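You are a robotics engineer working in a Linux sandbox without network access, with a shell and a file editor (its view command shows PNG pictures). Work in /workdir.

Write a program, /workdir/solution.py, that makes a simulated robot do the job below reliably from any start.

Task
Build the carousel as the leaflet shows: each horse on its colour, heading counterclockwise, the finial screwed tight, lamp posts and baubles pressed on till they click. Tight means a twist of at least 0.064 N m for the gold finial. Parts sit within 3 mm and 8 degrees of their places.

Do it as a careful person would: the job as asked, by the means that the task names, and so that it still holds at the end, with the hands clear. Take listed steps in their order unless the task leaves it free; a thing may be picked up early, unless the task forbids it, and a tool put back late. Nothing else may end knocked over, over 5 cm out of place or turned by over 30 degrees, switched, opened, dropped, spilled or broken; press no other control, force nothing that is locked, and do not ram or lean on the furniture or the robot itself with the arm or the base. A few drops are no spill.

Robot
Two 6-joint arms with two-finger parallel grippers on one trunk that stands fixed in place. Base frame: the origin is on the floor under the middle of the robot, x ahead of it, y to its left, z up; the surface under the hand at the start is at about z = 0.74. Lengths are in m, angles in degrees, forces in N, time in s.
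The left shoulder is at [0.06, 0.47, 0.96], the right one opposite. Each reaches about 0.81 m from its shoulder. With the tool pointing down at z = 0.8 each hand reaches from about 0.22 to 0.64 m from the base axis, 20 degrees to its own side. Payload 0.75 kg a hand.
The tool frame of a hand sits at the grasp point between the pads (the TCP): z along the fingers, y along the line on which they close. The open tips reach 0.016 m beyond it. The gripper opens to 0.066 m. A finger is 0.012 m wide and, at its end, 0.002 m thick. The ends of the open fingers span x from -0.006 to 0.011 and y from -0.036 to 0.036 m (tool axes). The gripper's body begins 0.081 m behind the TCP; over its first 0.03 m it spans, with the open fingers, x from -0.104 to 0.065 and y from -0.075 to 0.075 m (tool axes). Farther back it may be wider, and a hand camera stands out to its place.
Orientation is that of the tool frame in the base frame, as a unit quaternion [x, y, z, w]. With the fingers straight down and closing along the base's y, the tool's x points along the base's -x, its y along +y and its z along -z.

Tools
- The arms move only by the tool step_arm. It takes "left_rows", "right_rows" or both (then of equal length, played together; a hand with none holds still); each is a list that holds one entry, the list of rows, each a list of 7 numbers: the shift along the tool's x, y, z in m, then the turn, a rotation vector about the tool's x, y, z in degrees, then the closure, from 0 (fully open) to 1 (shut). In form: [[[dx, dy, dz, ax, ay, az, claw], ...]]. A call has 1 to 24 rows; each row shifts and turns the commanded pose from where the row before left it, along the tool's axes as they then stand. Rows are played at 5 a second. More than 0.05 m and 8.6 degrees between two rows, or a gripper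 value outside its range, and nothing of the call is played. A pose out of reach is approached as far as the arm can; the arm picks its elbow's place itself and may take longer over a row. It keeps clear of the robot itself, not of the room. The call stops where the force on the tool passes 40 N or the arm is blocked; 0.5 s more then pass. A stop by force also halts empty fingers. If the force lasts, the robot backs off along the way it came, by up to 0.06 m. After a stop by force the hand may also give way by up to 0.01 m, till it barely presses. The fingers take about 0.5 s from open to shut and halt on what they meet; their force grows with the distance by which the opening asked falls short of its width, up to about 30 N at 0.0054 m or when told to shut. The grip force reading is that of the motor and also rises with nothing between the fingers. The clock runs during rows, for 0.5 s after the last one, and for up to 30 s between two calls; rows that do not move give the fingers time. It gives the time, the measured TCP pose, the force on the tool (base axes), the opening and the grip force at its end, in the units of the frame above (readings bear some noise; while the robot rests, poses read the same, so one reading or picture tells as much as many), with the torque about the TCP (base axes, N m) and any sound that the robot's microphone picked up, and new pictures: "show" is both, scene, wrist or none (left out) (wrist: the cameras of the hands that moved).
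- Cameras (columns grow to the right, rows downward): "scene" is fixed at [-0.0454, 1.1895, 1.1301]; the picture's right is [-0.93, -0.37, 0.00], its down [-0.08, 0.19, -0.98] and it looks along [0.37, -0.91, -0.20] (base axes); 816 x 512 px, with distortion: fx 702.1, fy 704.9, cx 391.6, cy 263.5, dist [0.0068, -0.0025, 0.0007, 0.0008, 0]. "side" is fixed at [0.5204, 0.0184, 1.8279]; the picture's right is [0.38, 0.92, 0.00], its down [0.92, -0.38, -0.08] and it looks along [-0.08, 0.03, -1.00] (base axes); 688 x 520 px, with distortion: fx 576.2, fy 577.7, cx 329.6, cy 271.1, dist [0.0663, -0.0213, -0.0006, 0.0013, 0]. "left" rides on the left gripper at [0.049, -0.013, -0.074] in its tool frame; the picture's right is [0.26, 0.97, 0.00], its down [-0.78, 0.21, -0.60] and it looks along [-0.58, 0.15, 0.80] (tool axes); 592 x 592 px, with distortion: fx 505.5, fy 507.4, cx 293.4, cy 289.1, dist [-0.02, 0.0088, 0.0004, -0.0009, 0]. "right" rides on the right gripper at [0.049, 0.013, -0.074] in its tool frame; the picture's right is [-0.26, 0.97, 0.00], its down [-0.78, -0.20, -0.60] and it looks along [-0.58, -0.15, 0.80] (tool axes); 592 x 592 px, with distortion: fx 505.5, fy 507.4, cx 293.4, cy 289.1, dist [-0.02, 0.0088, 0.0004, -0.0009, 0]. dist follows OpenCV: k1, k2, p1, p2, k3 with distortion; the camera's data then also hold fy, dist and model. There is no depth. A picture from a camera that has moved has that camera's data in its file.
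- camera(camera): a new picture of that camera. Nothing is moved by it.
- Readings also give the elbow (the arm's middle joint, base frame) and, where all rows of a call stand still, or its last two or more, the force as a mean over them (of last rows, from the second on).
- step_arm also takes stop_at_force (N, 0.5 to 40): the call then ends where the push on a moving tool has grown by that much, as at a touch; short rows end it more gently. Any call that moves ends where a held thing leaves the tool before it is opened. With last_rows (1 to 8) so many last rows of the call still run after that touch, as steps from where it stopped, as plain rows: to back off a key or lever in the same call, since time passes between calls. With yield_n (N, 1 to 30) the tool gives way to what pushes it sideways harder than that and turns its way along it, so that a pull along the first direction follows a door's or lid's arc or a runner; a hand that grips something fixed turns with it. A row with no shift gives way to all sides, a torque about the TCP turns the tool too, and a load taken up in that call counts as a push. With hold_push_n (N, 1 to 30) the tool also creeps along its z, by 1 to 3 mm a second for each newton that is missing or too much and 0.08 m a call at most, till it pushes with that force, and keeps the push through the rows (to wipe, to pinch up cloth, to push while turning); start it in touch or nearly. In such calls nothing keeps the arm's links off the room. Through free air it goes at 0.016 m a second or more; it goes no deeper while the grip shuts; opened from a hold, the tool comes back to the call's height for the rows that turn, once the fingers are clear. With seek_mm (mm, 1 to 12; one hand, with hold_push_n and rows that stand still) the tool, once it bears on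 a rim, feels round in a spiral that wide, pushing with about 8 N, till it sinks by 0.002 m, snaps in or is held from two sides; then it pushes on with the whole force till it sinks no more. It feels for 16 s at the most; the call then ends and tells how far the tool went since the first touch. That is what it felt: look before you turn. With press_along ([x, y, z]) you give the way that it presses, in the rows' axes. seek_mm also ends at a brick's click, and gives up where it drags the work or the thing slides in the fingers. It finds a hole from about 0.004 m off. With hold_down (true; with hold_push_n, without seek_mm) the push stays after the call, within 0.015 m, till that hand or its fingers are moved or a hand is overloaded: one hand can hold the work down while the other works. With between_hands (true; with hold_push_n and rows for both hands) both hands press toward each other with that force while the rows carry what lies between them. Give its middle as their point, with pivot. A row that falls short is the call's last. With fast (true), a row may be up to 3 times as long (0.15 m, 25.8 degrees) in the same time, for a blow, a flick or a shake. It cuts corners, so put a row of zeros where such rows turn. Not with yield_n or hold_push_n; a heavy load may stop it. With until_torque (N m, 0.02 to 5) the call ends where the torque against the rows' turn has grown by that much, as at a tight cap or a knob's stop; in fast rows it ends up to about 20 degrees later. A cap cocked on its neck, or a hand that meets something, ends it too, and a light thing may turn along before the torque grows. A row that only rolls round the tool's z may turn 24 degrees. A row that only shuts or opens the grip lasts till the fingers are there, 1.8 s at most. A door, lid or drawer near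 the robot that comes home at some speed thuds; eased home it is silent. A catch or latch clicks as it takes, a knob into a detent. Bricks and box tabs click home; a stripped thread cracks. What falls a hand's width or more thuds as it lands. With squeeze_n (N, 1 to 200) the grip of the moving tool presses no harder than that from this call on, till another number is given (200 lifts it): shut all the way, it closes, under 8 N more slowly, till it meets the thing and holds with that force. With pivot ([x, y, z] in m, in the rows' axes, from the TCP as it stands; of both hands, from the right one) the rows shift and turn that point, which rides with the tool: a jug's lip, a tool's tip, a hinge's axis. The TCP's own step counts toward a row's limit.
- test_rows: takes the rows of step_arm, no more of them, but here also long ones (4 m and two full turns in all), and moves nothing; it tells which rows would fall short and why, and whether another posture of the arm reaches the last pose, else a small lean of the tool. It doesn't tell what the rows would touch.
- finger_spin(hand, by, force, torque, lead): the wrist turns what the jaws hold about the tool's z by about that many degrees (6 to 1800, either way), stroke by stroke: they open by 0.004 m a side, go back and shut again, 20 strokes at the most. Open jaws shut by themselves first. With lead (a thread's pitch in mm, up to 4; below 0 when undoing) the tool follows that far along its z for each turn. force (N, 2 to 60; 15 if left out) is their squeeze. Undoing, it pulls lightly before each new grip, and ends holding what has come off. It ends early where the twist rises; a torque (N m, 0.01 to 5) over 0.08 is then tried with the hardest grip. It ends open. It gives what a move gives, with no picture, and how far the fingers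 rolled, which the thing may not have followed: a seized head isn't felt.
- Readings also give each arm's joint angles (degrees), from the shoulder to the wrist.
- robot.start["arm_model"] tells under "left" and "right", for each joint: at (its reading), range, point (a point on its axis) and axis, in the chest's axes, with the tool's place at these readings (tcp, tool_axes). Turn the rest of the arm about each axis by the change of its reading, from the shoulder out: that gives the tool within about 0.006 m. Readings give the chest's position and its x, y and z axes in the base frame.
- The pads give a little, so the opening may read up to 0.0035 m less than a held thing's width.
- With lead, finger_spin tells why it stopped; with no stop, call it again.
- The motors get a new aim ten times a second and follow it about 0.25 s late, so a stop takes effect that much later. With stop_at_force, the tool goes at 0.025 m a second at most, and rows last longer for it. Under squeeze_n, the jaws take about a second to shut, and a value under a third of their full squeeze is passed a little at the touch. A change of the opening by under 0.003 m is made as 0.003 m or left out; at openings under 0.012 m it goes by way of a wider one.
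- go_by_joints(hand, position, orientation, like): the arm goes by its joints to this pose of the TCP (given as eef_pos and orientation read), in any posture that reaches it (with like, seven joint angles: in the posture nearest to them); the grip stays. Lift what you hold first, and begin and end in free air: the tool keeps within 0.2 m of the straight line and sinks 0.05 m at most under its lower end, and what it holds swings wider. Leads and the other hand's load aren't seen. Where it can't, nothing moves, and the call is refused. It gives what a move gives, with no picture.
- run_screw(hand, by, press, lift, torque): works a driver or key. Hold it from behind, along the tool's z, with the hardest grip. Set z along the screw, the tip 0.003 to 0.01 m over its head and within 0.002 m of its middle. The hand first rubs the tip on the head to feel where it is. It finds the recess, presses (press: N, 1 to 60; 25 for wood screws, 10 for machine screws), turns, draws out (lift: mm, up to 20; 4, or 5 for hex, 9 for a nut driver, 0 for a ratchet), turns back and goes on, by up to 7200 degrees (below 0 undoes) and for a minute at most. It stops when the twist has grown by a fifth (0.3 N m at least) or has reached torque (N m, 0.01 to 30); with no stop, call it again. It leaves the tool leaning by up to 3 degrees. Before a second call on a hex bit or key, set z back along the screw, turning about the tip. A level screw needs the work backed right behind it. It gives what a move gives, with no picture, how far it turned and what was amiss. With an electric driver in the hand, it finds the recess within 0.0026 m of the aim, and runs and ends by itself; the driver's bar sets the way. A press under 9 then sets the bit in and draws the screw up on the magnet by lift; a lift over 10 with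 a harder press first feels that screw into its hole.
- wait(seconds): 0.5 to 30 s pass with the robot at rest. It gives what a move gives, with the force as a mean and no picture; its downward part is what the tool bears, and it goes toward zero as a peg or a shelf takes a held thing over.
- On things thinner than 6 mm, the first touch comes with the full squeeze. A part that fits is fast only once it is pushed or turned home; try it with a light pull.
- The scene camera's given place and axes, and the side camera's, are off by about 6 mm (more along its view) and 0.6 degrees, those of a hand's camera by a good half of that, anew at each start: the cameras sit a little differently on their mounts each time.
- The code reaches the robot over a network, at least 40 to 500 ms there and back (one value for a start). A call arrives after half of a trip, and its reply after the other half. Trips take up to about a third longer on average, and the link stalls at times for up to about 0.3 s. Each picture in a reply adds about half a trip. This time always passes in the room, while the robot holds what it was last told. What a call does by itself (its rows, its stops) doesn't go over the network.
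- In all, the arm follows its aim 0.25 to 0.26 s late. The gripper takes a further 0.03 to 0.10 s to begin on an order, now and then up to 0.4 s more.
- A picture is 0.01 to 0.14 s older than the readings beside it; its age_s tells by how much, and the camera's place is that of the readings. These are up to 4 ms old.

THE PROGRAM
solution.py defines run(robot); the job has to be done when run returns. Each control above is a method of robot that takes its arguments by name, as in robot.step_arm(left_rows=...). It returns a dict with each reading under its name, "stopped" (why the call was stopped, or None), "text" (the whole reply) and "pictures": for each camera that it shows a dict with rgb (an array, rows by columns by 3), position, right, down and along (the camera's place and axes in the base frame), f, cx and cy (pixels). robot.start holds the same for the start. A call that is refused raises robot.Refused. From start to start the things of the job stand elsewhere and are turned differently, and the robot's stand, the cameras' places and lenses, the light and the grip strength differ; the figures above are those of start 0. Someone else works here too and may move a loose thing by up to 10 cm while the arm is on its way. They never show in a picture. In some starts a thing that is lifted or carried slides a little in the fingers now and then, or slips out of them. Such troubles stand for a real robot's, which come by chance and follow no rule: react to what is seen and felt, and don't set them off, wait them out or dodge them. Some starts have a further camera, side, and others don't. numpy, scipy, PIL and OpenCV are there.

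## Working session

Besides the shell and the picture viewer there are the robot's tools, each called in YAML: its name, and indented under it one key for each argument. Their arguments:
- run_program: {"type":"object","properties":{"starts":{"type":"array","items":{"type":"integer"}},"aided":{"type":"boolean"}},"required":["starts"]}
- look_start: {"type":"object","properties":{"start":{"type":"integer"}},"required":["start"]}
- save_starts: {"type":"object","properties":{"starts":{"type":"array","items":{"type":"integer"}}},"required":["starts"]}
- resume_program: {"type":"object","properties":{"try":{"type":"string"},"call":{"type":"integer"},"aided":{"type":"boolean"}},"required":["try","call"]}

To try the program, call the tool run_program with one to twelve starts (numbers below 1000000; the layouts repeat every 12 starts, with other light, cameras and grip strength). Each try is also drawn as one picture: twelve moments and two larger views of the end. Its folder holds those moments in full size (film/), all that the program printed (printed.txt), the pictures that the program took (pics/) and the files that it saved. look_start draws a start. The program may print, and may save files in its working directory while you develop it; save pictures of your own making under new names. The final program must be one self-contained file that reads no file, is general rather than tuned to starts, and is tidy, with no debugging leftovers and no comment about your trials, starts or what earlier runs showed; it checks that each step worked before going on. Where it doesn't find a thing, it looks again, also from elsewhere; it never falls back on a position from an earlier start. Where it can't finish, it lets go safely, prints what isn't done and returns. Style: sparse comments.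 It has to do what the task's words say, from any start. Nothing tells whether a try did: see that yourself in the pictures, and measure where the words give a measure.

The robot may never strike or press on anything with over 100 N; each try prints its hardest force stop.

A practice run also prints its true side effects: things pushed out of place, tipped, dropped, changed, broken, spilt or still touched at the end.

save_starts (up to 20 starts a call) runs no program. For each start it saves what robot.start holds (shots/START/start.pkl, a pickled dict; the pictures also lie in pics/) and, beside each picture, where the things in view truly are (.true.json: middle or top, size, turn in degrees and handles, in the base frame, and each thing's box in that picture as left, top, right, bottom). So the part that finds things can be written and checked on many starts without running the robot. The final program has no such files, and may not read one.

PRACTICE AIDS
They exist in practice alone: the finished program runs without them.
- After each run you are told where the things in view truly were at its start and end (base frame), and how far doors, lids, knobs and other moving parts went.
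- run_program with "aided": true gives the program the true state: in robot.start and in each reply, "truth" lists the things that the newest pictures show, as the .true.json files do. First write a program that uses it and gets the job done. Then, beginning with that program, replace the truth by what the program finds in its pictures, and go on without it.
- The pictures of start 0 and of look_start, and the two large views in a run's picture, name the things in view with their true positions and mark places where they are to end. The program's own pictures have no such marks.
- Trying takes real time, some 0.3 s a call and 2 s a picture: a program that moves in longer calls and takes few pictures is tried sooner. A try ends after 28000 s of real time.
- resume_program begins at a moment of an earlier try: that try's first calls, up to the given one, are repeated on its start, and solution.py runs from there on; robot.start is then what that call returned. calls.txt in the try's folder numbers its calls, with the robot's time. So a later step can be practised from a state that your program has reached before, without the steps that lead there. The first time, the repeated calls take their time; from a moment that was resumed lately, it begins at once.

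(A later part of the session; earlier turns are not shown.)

run_program:
  starts: [12,13,14,15,16,17,18,19,20,21,22,23]
  aided: true

```text
start 12: the program ran to its end; ended at 609 s after 305 calls; force stops 0; side effects: horse teal is still touched; picture: runs/026_start12/film.png
truly, at the start (base frame, m): pink horse middle [0.371, -0.019, 0.784], turned 127.0 degrees; teal horse middle [0.383, 0.048, 0.784], turned -172.0 degrees; purple horse middle [0.53, -0.045, 0.789], turned -90.0 degrees; white horse middle [0.31, -0.138, 0.784], turned 173.0 degrees; lower column middle [0.474, -0.33, 0.765], turned -93.0 degrees; upper column middle [0.53, -0.195, 0.797], turned -90.0 degrees; striped canopy middle [0.39, 0.314, 0.772], turned -11.0 degrees; lamp post middle [0.653, -0.068, 0.753], turned -6.0 degrees; lamp post middle [0.578, -0.094, 0.759], turned -20.0 degrees; lamp post middle [0.605, 0.199, 0.759], turned -74.0 degrees; lamp post middle [0.578, -0.155, 0.759], turned 57.0 degrees; gold finial middle [0.404, 0.19, 0.752], turned 78.0 degrees; purple bauble middle [0.572, 0.396, 0.76], turned 142.0 degrees; purple bauble middle [0.627, 0.343, 0.763], turned -90.0 degrees; purple bauble middle [0.629, 0.073, 0.76], turned -143.0 degrees; purple bauble middle [0.666, 0.113, 0.748], turned -91.0 degrees
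truly, at the end (base frame, m): pink horse middle [0.371, -0.019, 0.784], turned 127.0 degrees; teal horse middle [0.658, 0.182, 0.816], turned -180.0 degrees; purple horse middle [0.53, -0.045, 0.789], turned -90.0 degrees; white horse middle [0.31, -0.138, 0.784], turned 173.0 degrees; lower column middle [0.474, -0.33, 0.765], turned -93.0 degrees; upper column middle [0.53, -0.195, 0.797], turned -90.0 degrees; striped canopy middle [0.39, 0.314, 0.772], turned -11.0 degrees; lamp post middle [0.653, -0.068, 0.753], turned -5.0 degrees; lamp post middle [0.578, -0.094, 0.759], turned -20.0 degrees; lamp post middle [0.538, 0.325, 0.759], turned 120.0 degrees; lamp post middle [0.578, -0.155, 0.759], turned 57.0 degrees; gold finial middle [0.404, 0.19, 0.752], turned 78.0 degrees; purple bauble middle [0.572, 0.396, 0.76], turned 142.0 degrees; purple bauble middle [0.627, 0.343, 0.763], turned -90.0 degrees; purple bauble middle [0.629, 0.073, 0.76], turned -143.0 degrees; purple bauble middle [0.659, 0.203, 0.748], turned -144.0 degrees
done 0 t609 END the right camera cannot be brought there

start 13: the program ran to its end; ended at 2057 s after 1050 calls; force stops 0; side effects: none; picture: runs/026_start13/film.png
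truly, at the start (base frame, m): pink horse middle [0.318, -0.239, 0.784], turned -108.0 degrees; teal horse middle [0.355, -0.107, 0.784], turned 8.0 degrees; purple horse middle [0.53, -0.245, 0.789], turned -90.0 degrees; white horse middle [0.325, -0.159, 0.784], turned -109.0 degrees; lower column middle [0.462, -0.452, 0.765], turned -54.0 degrees; upper column middle [0.355, -0.412, 0.757], turned -67.0 degrees; striped canopy middle [0.427, 0.092, 0.775], turned 3.0 degrees; lamp post middle [0.629, -0.318, 0.759], turned -18.0 degrees; lamp post middle [0.676, -0.306, 0.747], turned 38.0 degrees; lamp post middle [0.642, -0.192, 0.759], turned 58.0 degrees; lamp post middle [0.606, -0.402, 0.759], turned -65.0 degrees; gold finial middle [0.498, 0.212, 0.764], turned -125.0 degrees; purple bauble middle [0.565, 0.167, 0.76], turned 21.0 degrees; purple bauble middle [0.629, 0.172, 0.76], turned 72.0 degrees; purple bauble middle [0.638, -0.081, 0.76], turned -20.0 degrees; purple bauble middle [0.602, 0.09, 0.76], turned -58.0 degrees
truly, at the end (base frame, m): pink horse middle [0.477, -0.104, 0.824], turned -90.0 degrees; teal horse middle [0.53, -0.148, 0.824], turned 0.0 degrees; purple horse middle [0.574, -0.095, 0.824], turned 90.0 degrees; white horse middle [0.521, -0.052, 0.824], turned -178.0 degrees; lower column middle [0.526, -0.1, 0.805], turned -178.0 degrees; upper column middle [0.526, -0.1, 0.872], turned 93.0 degrees; striped canopy middle [0.525, -0.099, 0.893], turned 1.0 degrees; lamp post middle [0.573, -0.053, 0.813], turned -166.0 degrees; lamp post middle [0.479, -0.147, 0.813], turned -168.0 degrees; lamp post middle [0.479, -0.053, 0.813], turned 126.0 degrees; lamp post middle [0.573, -0.147, 0.813], turned 162.0 degrees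; gold finial middle [0.526, -0.1, 0.933], turned 65.0 degrees; purple bauble middle [0.524, -0.045, 0.902], turned 101.0 degrees; purple bauble middle [0.471, -0.1, 0.902], turned 102.0 degrees; purple bauble middle [0.579, -0.099, 0.902], turned 41.0 degrees; purple bauble middle [0.526, -0.153, 0.902], turned -17.0 degrees
done 16 t2056 ok

start 14: the program ran to its end; ended at 2124 s after 1113 calls; force stops 1, the hardest at 40 N; side effects: none; picture: runs/026_start14/film.png
truly, at the start (base frame, m): pink horse middle [0.345, -0.15, 0.784], turned 109.0 degrees; teal horse middle [0.322, -0.049, 0.784], turned -11.0 degrees; purple horse middle [0.358, 0.06, 0.784], turned 22.0 degrees; white horse middle [0.38, 0.003, 0.784], turned -103.0 degrees; lower column middle [0.37, -0.184, 0.757], turned 96.0 degrees; upper column middle [0.53, -0.195, 0.797], turned -90.0 degrees; striped canopy middle [0.51, 0.28, 0.775], turned -90.0 degrees; lamp post middle [0.644, 0.205, 0.759], turned -1.0 degrees; lamp post middle [0.62, -0.033, 0.759], turned -63.0 degrees; lamp post middle [0.558, -0.124, 0.759], turned 64.0 degrees; lamp post middle [0.655, -0.138, 0.753], turned -15.0 degrees; gold finial middle [0.389, 0.24, 0.752], turned -166.0 degrees; purple bauble middle [0.6, 0.386, 0.76], turned -147.0 degrees; purple bauble middle [0.627, 0.343, 0.763], turned -90.0 degrees; purple bauble middle [0.649, 0.311, 0.76], turned -89.0 degrees; purple bauble middle [0.627, 0.239, 0.763], turned -90.0 degrees
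truly, at the end (base frame, m): pink horse middle [0.478, 0.095, 0.824], turned -89.0 degrees; teal horse middle [0.531, 0.053, 0.824], turned 0.0 degrees; purple horse middle [0.574, 0.105, 0.824], turned 91.0 degrees; white horse middle [0.521, 0.148, 0.824], turned -180.0 degrees; lower column middle [0.526, 0.1, 0.805], turned -1.0 degrees; upper column middle [0.526, 0.1, 0.872], turned -1.0 degrees; striped canopy middle [0.526, 0.1, 0.893], turned 2.0 degrees; lamp post middle [0.479, 0.147, 0.813], turned 65.0 degrees; lamp post middle [0.573, 0.054, 0.813], turned -148.0 degrees; lamp post middle [0.573, 0.148, 0.813], turned 178.0 degrees; lamp post middle [0.479, 0.053, 0.813], turned -146.0 degrees; gold finial middle [0.526, 0.1, 0.933], turned -10.0 degrees; purple bauble middle [0.472, 0.098, 0.902], turned 105.0 degrees; purple bauble middle [0.528, 0.046, 0.902], turned -135.0 degrees; purple bauble middle [0.58, 0.102, 0.902], turned 99.0 degrees; purple bauble middle [0.524, 0.154, 0.902], turned -143.0 degrees
done 16 t2124 ok

start 15: the program ran to its end; ended at 755 s after 403 calls; force stops 0; side effects: none; picture: runs/026_start15/film.png
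truly, at the start (base frame, m): pink horse middle [0.465, -0.33, 0.789], turned -90.0 degrees; teal horse middle [0.367, -0.179, 0.784], turned -165.0 degrees; purple horse middle [0.357, -0.128, 0.784], turned -171.0 degrees; white horse middle [0.53, -0.33, 0.789], turned -90.0 degrees; lower column middle [0.448, -0.455, 0.765], turned 107.0 degrees; upper column middle [0.329, -0.313, 0.792], turned -138.0 degrees; striped canopy middle [0.468, 0.081, 0.775], turned 105.0 degrees; lamp post middle [0.664, -0.267, 0.747], turned -12.0 degrees; lamp post middle [0.636, -0.108, 0.759], turned 29.0 degrees; lamp post middle [0.642, -0.144, 0.757], turned 25.0 degrees; lamp post middle [0.653, -0.39, 0.755], turned -14.0 degrees; gold finial middle [0.536, 0.221, 0.764], turned -2.0 degrees; purple bauble middle [0.569, 0.195, 0.76], turned -167.0 degrees; purple bauble middle [0.627, 0.184, 0.76], turned -134.0 degrees; purple bauble middle [0.593, 0.114, 0.76], turned -75.0 degrees; purple bauble middle [0.59, -0.201, 0.76], turned -106.0 degrees
truly, at the end (base frame, m): pink horse middle [0.372, -0.12, 0.784], turned 91.0 degrees; teal horse middle [0.367, -0.179, 0.784], turned -165.0 degrees; purple horse middle [0.327, -0.064, 0.784], turned 149.0 degrees; white horse middle [0.53, -0.33, 0.789], turned -90.0 degrees; lower column middle [0.448, -0.455, 0.765], turned 107.0 degrees; upper column middle [0.329, -0.313, 0.792], turned -138.0 degrees; striped canopy middle [0.468, 0.081, 0.775], turned 105.0 degrees; lamp post middle [0.478, -0.053, 0.813], turned 122.0 degrees; lamp post middle [0.602, -0.137, 0.759], turned -23.0 degrees; lamp post middle [0.572, -0.053, 0.813], turned -114.0 degrees; lamp post middle [0.572, -0.147, 0.813], turned -82.0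 degrees; gold finial middle [0.536, 0.221, 0.764], turned -2.0 degrees; purple bauble middle [0.569, 0.195, 0.76], turned -167.0 degrees; purple bauble middle [0.627, 0.184, 0.76], turned -134.0 degrees; purple bauble middle [0.593, 0.114, 0.76], turned -75.0 degrees; purple bauble middle [0.323, 0.062, 0.748], turned -104.0 degrees
done 3 t755 END the lamp post cannot be pushed

start 16: the program ran to its end; ended at 2023 s after 969 calls; force stops 0; side effects: none; picture: runs/026_start16/film.png
truly, at the start (base frame, m): pink horse middle [0.403, -0.268, 0.784], turned 68.0 degrees; teal horse middle [0.465, -0.145, 0.789], turned -90.0 degrees; purple horse middle [0.53, -0.145, 0.789], turned -90.0 degrees; white horse middle [0.53, -0.23, 0.789], turned -90.0 degrees; lower column middle [0.329, -0.373, 0.765], turned -146.0 degrees; upper column middle [0.341, -0.063, 0.792], turned 151.0 degrees; striped canopy middle [0.51, 0.18, 0.775], turned -90.0 degrees; lamp post middle [0.656, -0.185, 0.753], turned -60.0 degrees; lamp post middle [0.625, -0.068, 0.759], turned -22.0 degrees; lamp post middle [0.64, -0.222, 0.759], turned -74.0 degrees; lamp post middle [0.615, -0.302, 0.759], turned -3.0 degrees; gold finial middle [0.475, 0.308, 0.764], turned -32.0 degrees; purple bauble middle [0.611, 0.281, 0.76], turned 17.0 degrees; purple bauble middle [0.564, 0.297, 0.76], turned 66.0 degrees; purple bauble middle [0.682, 0.232, 0.748], turned 82.0 degrees; purple bauble middle [0.637, 0.094, 0.76], turned -37.0 degrees
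truly, at the end (base frame, m): pink horse middle [0.478, -0.003, 0.824], turned -91.0 degrees; teal horse middle [0.53, -0.048, 0.824], turned -1.0 degrees; purple horse middle [0.574, 0.004, 0.824], turned 89.0 degrees; white horse middle [0.522, 0.048, 0.824], turned 179.0 degrees; lower column middle [0.526, 0.0, 0.805], turned -92.0 degrees; upper column middle [0.526, 0.001, 0.872], turned 178.0 degrees; striped canopy middle [0.526, 0.001, 0.893], turned 3.0 degrees; lamp post middle [0.478, -0.046, 0.813], turned 169.0 degrees; lamp post middle [0.48, 0.048, 0.813], turned -178.0 degrees; lamp post middle [0.572, -0.048, 0.813], turned 87.0 degrees; lamp post middle [0.574, 0.046, 0.813], turned 86.0 degrees; gold finial middle [0.526, 0.001, 0.933], turned 53.0 degrees; purple bauble middle [0.523, 0.055, 0.902], turned 110.0 degrees; purple bauble middle [0.472, -0.002, 0.902], turned 161.0 degrees; purple bauble middle [0.58, 0.003, 0.902], turned -146.0 degrees; purple bauble middle [0.528, -0.053, 0.902], turned 137.0 degrees
done 16 t2022 ok

start 17: the program ran to its end; ended at 422 s after 204 calls; force stops 0; side effects: none; picture: runs/026_start17/film.png
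truly, at the start (base frame, m): pink horse middle [0.465, -0.23, 0.789], turned -90.0 degrees; teal horse middle [0.357, 0.0, 0.784], turned 0.0 degrees; purple horse middle [0.402, -0.081, 0.784], turned -87.0 degrees; white horse middle [0.53, -0.23, 0.789], turned -90.0 degrees; lower column middle [0.414, -0.408, 0.765], turned 160.0 degrees; upper column middle [0.342, -0.184, 0.757], turned 81.0 degrees; striped canopy middle [0.422, 0.226, 0.775], turned 16.0 degrees; lamp post middle [0.566, -0.174, 0.759], turned 9.0 degrees; lamp post middle [0.662, -0.084, 0.747], turned 0.0 degrees; lamp post middle [0.667, -0.178, 0.747], turned -28.0 degrees; lamp post middle [0.59, -0.267, 0.759], turned -14.0 degrees; gold finial middle [0.511, 0.344, 0.749], turned -162.0 degrees; purple bauble middle [0.601, 0.297, 0.76], turned 120.0 degrees; purple bauble middle [0.626, 0.233, 0.76], turned -10.0 degrees; purple bauble middle [0.631, 0.013, 0.76], turned -102.0 degrees; purple bauble middle [0.671, 0.133, 0.748], turned 112.0 degrees
truly, at the end (base frame, m): pink horse middle [0.465, -0.23, 0.789], turned -90.0 degrees; teal horse middle [0.332, 0.074, 0.784], turned 1.0 degrees; purple horse middle [0.402, -0.081, 0.784], turned -87.0 degrees; white horse middle [0.53, -0.23, 0.789], turned -90.0 degrees; lower column middle [0.414, -0.408, 0.765], turned 160.0 degrees; upper column middle [0.342, -0.184, 0.757], turned 81.0 degrees; striped canopy middle [0.422, 0.226, 0.775], turned 16.0 degrees; lamp post middle [0.566, -0.174, 0.759], turned 9.0 degrees; lamp post middle [0.662, -0.084, 0.747], turned 0.0 degrees; lamp post middle [0.667, -0.178, 0.747], turned -28.0 degrees; lamp post middle [0.59, -0.267, 0.759], turned -14.0 degrees; gold finial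 middle [0.511, 0.344, 0.749], turned -162.0 degrees; purple bauble middle [0.601, 0.297, 0.76], turned 120.0 degrees; purple bauble middle [0.626, 0.233, 0.76], turned -10.0 degrees; purple bauble middle [0.61, 0.014, 0.76], turned -162.0 degrees; purple bauble middle [0.671, 0.133, 0.748], turned 112.0 degrees
done 0 t422 END the bauble cannot be pushed

start 18: the program ran to its end; ended at 1929 s after 1065 calls; force stops 0; side effects: none; picture: runs/026_start18/film.png
truly, at the start (base frame, m): pink horse middle [0.357, -0.256, 0.784], turned -129.0 degrees; teal horse middle [0.353, -0.022, 0.784], turned 3.0 degrees; purple horse middle [0.405, -0.149, 0.784], turned -46.0 degrees; white horse middle [0.343, -0.086, 0.784], turned -165.0 degrees; lower column middle [0.451, -0.403, 0.765], turned 129.0 degrees; upper column middle [0.53, -0.295, 0.797], turned -90.0 degrees; striped canopy middle [0.396, 0.218, 0.772], turned -94.0 degrees; lamp post middle [0.644, 0.066, 0.759], turned -47.0 degrees; lamp post middle [0.592, -0.216, 0.759], turned -76.0 degrees; lamp post middle [0.559, -0.217, 0.759], turned -43.0 degrees; lamp post middle [0.635, -0.3, 0.759], turned -29.0 degrees; gold finial middle [0.509, 0.359, 0.752], turned -173.0 degrees; purple bauble middle [0.627, 0.295, 0.763], turned -90.0 degrees; purple bauble middle [0.591, 0.278, 0.76], turned -4.0 degrees; purple bauble middle [0.662, 0.105, 0.748], turned 35.0 degrees; purple bauble middle [0.623, -0.149, 0.76], turned 114.0 degrees
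truly, at the end (base frame, m): pink horse middle [0.478, -0.008, 0.824], turned -90.0 degrees; teal horse middle [0.53, -0.044, 0.824], turned 0.0 degrees; purple horse middle [0.574, 0.004, 0.824], turned 90.0 degrees; white horse middle [0.521, 0.048, 0.824], turned 180.0 degrees; lower column middle [0.526, 0.0, 0.805], turned 180.0 degrees; upper column middle [0.526, 0.0, 0.872], turned 0.0 degrees; striped canopy middle [0.527, 0.0, 0.893], turned 179.0 degrees; lamp post middle [0.573, 0.047, 0.813], turned 150.0 degrees; lamp post middle [0.478, -0.047, 0.813], turned 164.0 degrees; lamp post middle [0.479, 0.047, 0.813], turned -160.0 degrees; lamp post middle [0.572, -0.047, 0.813], turned 170.0 degrees; gold finial middle [0.526, 0.0, 0.933], turned -9.0 degrees; purple bauble middle [0.528, 0.054, 0.902], turned -50.0 degrees; purple bauble middle [0.581, -0.001, 0.902], turned 108.0 degrees; purple bauble middle [0.473, 0.001, 0.902], turned 111.0 degrees; purple bauble middle [0.526, -0.054, 0.902], turned 63.0 degrees
done 16 t1929 ok

start 19: the program ran to its end; ended at 1521 s after 877 calls; force stops 0; side effects: none; picture: runs/026_start19/film.png
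truly, at the start (base frame, m): pink horse middle [0.411, -0.026, 0.784], turned 45.0 degrees; teal horse middle [0.412, 0.04, 0.784], turned 43.0 degrees; purple horse middle [0.406, -0.172, 0.784], turned -7.0 degrees; white horse middle [0.403, -0.133, 0.784], turned -170.0 degrees; lower column middle [0.47, -0.279, 0.765], turned 88.0 degrees; upper column middle [0.53, -0.195, 0.797], turned -90.0 degrees; striped canopy middle [0.447, 0.307, 0.775], turned 107.0 degrees; lamp post middle [0.601, -0.048, 0.759], turned -144.0 degrees; lamp post middle [0.565, -0.089, 0.759], turned -65.0 degrees; lamp post middle [0.622, -0.085, 0.759], turned -26.0 degrees; lamp post middle [0.634, -0.186, 0.759], turned 68.0 degrees; gold finial middle [0.552, 0.473, 0.749], turned 177.0 degrees; purple bauble middle [0.598, 0.362, 0.76], turned -37.0 degrees; purple bauble middle [0.583, 0.398, 0.76], turned -165.0 degrees; purple bauble middle [0.637, -0.044, 0.76], turned 77.0 degrees; purple bauble middle [0.571, 0.288, 0.76], turned -107.0 degrees
truly, at the end (base frame, m): pink horse middle [0.478, 0.096, 0.824], turned -90.0 degrees; teal horse middle [0.53, 0.052, 0.824], turned 0.0 degrees; purple horse middle [0.573, 0.105, 0.824], turned 89.0 degrees; white horse middle [0.522, 0.148, 0.824], turned 180.0 degrees; lower column middle [0.526, 0.1, 0.805], turned 0.0 degrees; upper column middle [0.526, 0.1, 0.872], turned 0.0 degrees; striped canopy middle [0.527, 0.1, 0.893], turned -179.0 degrees; lamp post middle [0.478, 0.053, 0.813], turned 21.0 degrees; lamp post middle [0.573, 0.147, 0.813], turned 88.0 degrees; lamp post middle [0.479, 0.147, 0.813], turned -158.0 degrees; lamp post middle [0.572, 0.053, 0.813], turned -97.0 degrees; gold finial middle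 [0.526, 0.099, 0.933], turned 143.0 degrees; purple bauble middle [0.528, 0.046, 0.902], turned 174.0 degrees; purple bauble middle [0.473, 0.099, 0.902], turned 82.0 degrees; purple bauble middle [0.526, 0.154, 0.902], turned -13.0 degrees; purple bauble middle [0.581, 0.101, 0.902], turned 97.0 degrees
done 16 t1521 ok

start 20: the program ran to its end; ended at 2119 s after 1214 calls; force stops 0; side effects: none; picture: runs/026_start20/film.png
truly, at the start (base frame, m): pink horse middle [0.333, -0.226, 0.784], turned 164.0 degrees; teal horse middle [0.346, -0.063, 0.784], turned -31.0 degrees; purple horse middle [0.292, -0.125, 0.784], turned 37.0 degrees; white horse middle [0.53, -0.23, 0.789], turned -90.0 degrees; lower column middle [0.401, -0.328, 0.765], turned 119.0 degrees; upper column middle [0.53, -0.295, 0.797], turned -90.0 degrees; striped canopy middle [0.51, 0.18, 0.775], turned -90.0 degrees; lamp post middle [0.557, -0.162, 0.759], turned 9.0 degrees; lamp post middle [0.663, -0.085, 0.753], turned 29.0 degrees; lamp post middle [0.635, -0.199, 0.759], turned 4.0 degrees; lamp post middle [0.573, -0.277, 0.759], turned 59.0 degrees; gold finial middle [0.51, 0.295, 0.769], turned -90.0 degrees; purple bauble middle [0.593, 0.289, 0.76], turned 138.0 degrees; purple bauble middle [0.659, 0.24, 0.751], turned 18.0 degrees; purple bauble middle [0.662, 0.075, 0.748], turned 81.0 degrees; purple bauble middle [0.575, -0.11, 0.76], turned 162.0 degrees
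truly, at the end (base frame, m): pink horse middle [0.477, -0.004, 0.824], turned -90.0 degrees; teal horse middle [0.53, -0.044, 0.824], turned 0.0 degrees; purple horse middle [0.573, 0.009, 0.824], turned 90.0 degrees; white horse middle [0.521, 0.048, 0.824], turned -180.0 degrees; lower column middle [0.525, 0.001, 0.805], turned 91.0 degrees; upper column middle [0.526, 0.0, 0.872], turned 1.0 degrees; striped canopy middle [0.525, 0.0, 0.893], turned 1.0 degrees; lamp post middle [0.572, -0.047, 0.813], turned -175.0 degrees; lamp post middle [0.478, -0.047, 0.813], turned 156.0 degrees; lamp post middle [0.478, 0.047, 0.813], turned -156.0 degrees; lamp post middle [0.572, 0.047, 0.813], turned 72.0 degrees; gold finial middle [0.526, 0.0, 0.933], turned 167.0 degrees; purple bauble middle [0.579, 0.002, 0.902], turned 94.0 degrees; purple bauble middle [0.524, 0.054, 0.902], turned 66.0 degrees; purple bauble middle [0.472, -0.001, 0.902], turned -141.0 degrees; purple bauble middle [0.527, -0.054, 0.902], turned -166.0 degrees
done 16 t2119 ok

start 21: the program ran to its end; ended at 2423 s after 1150 calls; force stops 0; side effects: none; picture: runs/026_start21/film.png
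truly, at the start (base frame, m): pink horse middle [0.386, -0.015, 0.784], turned 70.0 degrees; teal horse middle [0.465, -0.145, 0.789], turned -90.0 degrees; purple horse middle [0.342, -0.16, 0.784], turned 114.0 degrees; white horse middle [0.53, -0.23, 0.789], turned -90.0 degrees; lower column middle [0.431, -0.381, 0.757], turned -5.0 degrees; upper column middle [0.53, -0.295, 0.797], turned -90.0 degrees; striped canopy middle [0.406, 0.203, 0.773], turned 93.0 degrees; lamp post middle [0.577, 0.113, 0.759], turned 35.0 degrees; lamp post middle [0.555, -0.183, 0.759], turned 83.0 degrees; lamp post middle [0.651, -0.153, 0.755], turned 6.0 degrees; lamp post middle [0.558, -0.255, 0.759], turned -55.0 degrees; gold finial middle [0.41, 0.088, 0.749], turned 105.0 degrees; purple bauble middle [0.584, 0.232, 0.76], turned -172.0 degrees; purple bauble middle [0.634, 0.276, 0.76], turned -100.0 degrees; purple bauble middle [0.642, 0.027, 0.76], turned -60.0 degrees; purple bauble middle [0.585, -0.125, 0.76], turned 156.0 degrees
truly, at the end (base frame, m): pink horse middle [0.478, -0.005, 0.824], turned -89.0 degrees; teal horse middle [0.53, -0.049, 0.824], turned 0.0 degrees; purple horse middle [0.574, 0.004, 0.824], turned 90.0 degrees; white horse middle [0.522, 0.048, 0.824], turned 180.0 degrees; lower column middle [0.526, -0.001, 0.805], turned 88.0 degrees; upper column middle [0.526, 0.0, 0.872], turned -4.0 degrees; striped canopy middle [0.526, 0.0, 0.893], turned 88.0 degrees; lamp post middle [0.573, -0.048, 0.813], turned 156.0 degrees; lamp post middle [0.479, -0.048, 0.813], turned -107.0 degrees; lamp post middle [0.573, 0.046, 0.813], turned -134.0 degrees; lamp post middle [0.479, 0.046, 0.813], turned 142.0 degrees; gold finial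 middle [0.526, 0.0, 0.933], turned -18.0 degrees; purple bauble middle [0.472, 0.002, 0.902], turned 107.0 degrees; purple bauble middle [0.524, -0.054, 0.902], turned 175.0 degrees; purple bauble middle [0.529, 0.054, 0.902], turned 169.0 degrees; purple bauble middle [0.58, -0.002, 0.902], turned 2.0 degrees
done 16 t2422 ok

start 22: the program ran to its end; ended at 675 s after 361 calls; force stops 0; side effects: none; picture: runs/026_start22/film.png
truly, at the start (base frame, m): pink horse middle [0.465, -0.33, 0.789], turned -90.0 degrees; teal horse middle [0.353, -0.358, 0.784], turned -132.0 degrees; purple horse middle [0.53, -0.245, 0.789], turned -90.0 degrees; white horse middle [0.409, -0.142, 0.784], turned -89.0 degrees; lower column middle [0.335, -0.426, 0.765], turned 145.0 degrees; upper column middle [0.33, -0.144, 0.792], turned -158.0 degrees; striped canopy middle [0.51, 0.08, 0.775], turned -90.0 degrees; lamp post middle [0.645, -0.139, 0.759], turned -38.0 degrees; lamp post middle [0.635, -0.051, 0.759], turned 67.0 degrees; lamp post middle [0.597, -0.205, 0.759], turned -11.0 degrees; lamp post middle [0.625, -0.373, 0.759], turned -20.0 degrees; gold finial middle [0.462, 0.202, 0.764], turned 78.0 degrees; purple bauble middle [0.598, 0.19, 0.76], turned -122.0 degrees; purple bauble middle [0.612, 0.152, 0.76], turned -23.0 degrees; purple bauble middle [0.677, 0.144, 0.748], turned -25.0 degrees; purple bauble middle [0.674, -0.213, 0.748], turned 178.0 degrees
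truly, at the end (base frame, m): pink horse middle [0.312, -0.067, 0.784], turned -92.0 degrees; teal horse middle [0.353, -0.358, 0.784], turned -132.0 degrees; purple horse middle [0.53, -0.245, 0.789], turned -90.0 degrees; white horse middle [0.409, -0.142, 0.784], turned -89.0 degrees; lower column middle [0.335, -0.426, 0.765], turned 145.0 degrees; upper column middle [0.33, -0.144, 0.792], turned -158.0 degrees; striped canopy middle [0.51, 0.08, 0.775], turned -90.0 degrees; lamp post middle [0.324, 0.074, 0.747], turned 30.0 degrees; lamp post middle [0.616, -0.1, 0.759], turned 18.0 degrees; lamp post middle [0.597, -0.205, 0.759], turned -11.0 degrees; lamp post middle [0.625, -0.373, 0.759], turned -20.0 degrees; gold finial middle [0.462, 0.202, 0.764], turned 78.0 degrees; purple bauble middle [0.598, 0.19, 0.76], turned -122.0 degrees; purple bauble middle [0.612, 0.152, 0.76], turned -23.0 degrees; purple bauble middle [0.677, 0.144, 0.748], turned -25.0 degrees; purple bauble middle [0.674, -0.213, 0.748], turned 178.0 degrees
done 0 t675 END the lamp post cannot be pushed

start 23: the program ran to its end; ended at 1490 s after 866 calls; force stops 0; side effects: none; picture: runs/026_start23/film.png
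truly, at the start (base frame, m): pink horse middle [0.465, -0.33, 0.789], turned -90.0 degrees; teal horse middle [0.405, -0.218, 0.784], turned -37.0 degrees; purple horse middle [0.365, -0.373, 0.784], turned -63.0 degrees; white horse middle [0.53, -0.33, 0.789], turned -90.0 degrees; lower column middle [0.472, -0.478, 0.765], turned -68.0 degrees; upper column middle [0.338, -0.098, 0.757], turned -109.0 degrees; striped canopy middle [0.51, 0.08, 0.775], turned -90.0 degrees; lamp post middle [0.571, -0.21, 0.759], turned -52.0 degrees; lamp post middle [0.569, -0.243, 0.759], turned 79.0 degrees; lamp post middle [0.612, -0.221, 0.759], turned 12.0 degrees; lamp post middle [0.608, -0.394, 0.759], turned -60.0 degrees; gold finial middle [0.547, 0.258, 0.757], turned 91.0 degrees; purple bauble middle [0.606, 0.209, 0.76], turned -130.0 degrees; purple bauble middle [0.612, 0.151, 0.76], turned -35.0 degrees; purple bauble middle [0.639, -0.063, 0.76], turned -92.0 degrees; purple bauble middle [0.641, -0.14, 0.76], turned 56.0 degrees
truly, at the end (base frame, m): pink horse middle [0.352, -0.078, 0.784], turned 54.0 degrees; teal horse middle [0.405, -0.218, 0.784], turned -37.0 degrees; purple horse middle [0.573, -0.091, 0.824], turned 90.0 degrees; white horse middle [0.53, -0.329, 0.789], turned -90.0 degrees; lower column middle [0.472, -0.478, 0.765], turned -68.0 degrees; upper column middle [0.37, -0.021, 0.757], turned -111.0 degrees; striped canopy middle [0.51, 0.08, 0.775], turned -90.0 degrees; lamp post middle [0.572, -0.053, 0.813], turned -169.0 degrees; lamp post middle [0.572, -0.147, 0.813], turned -175.0 degrees; lamp post middle [0.478, -0.147, 0.813], turned 165.0 degrees; lamp post middle [0.478, -0.053, 0.813], turned -70.0 degrees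; gold finial middle [0.547, 0.258, 0.757], turned 91.0 degrees; purple bauble middle [0.606, 0.209, 0.76], turned -130.0 degrees; purple bauble middle [0.612, 0.151, 0.76], turned -35.0 degrees; purple bauble middle [0.297, -0.05, 0.748], turned -112.0 degrees; purple bauble middle [0.313, 0.064, 0.751], turned -63.0 degrees
done 4 t1490 END no purple horse is to be found
```

```bash
cd /workdir; wc -l src/*.py; ls runs | tail -20; df -h . | tail -1
```

```text
   109 src/10_core.py
   183 src/20_shapes.py
   246 src/30_vision.py
   283 src/40_arm.py
   165 src/50_room.py
    40 src/60_deck.py
   217 src/62_parts.py
   221 src/64_grips.py
   195 src/70_bench.py
   171 src/80_hands.py
   217 src/85_fitting.py
   191 src/90_builder.py
  2238 total
024_start1
024_start11
024_start2
024_start4
024_start5
024_start7
024_start8
025_start7
026_start12
026_start13
026_start14
026_start15
026_start16
026_start17
026_start18
026_start19
026_start20
026_start21
026_start22
026_start23
/dev/vda        252G  8.4G   73G  11% /
```

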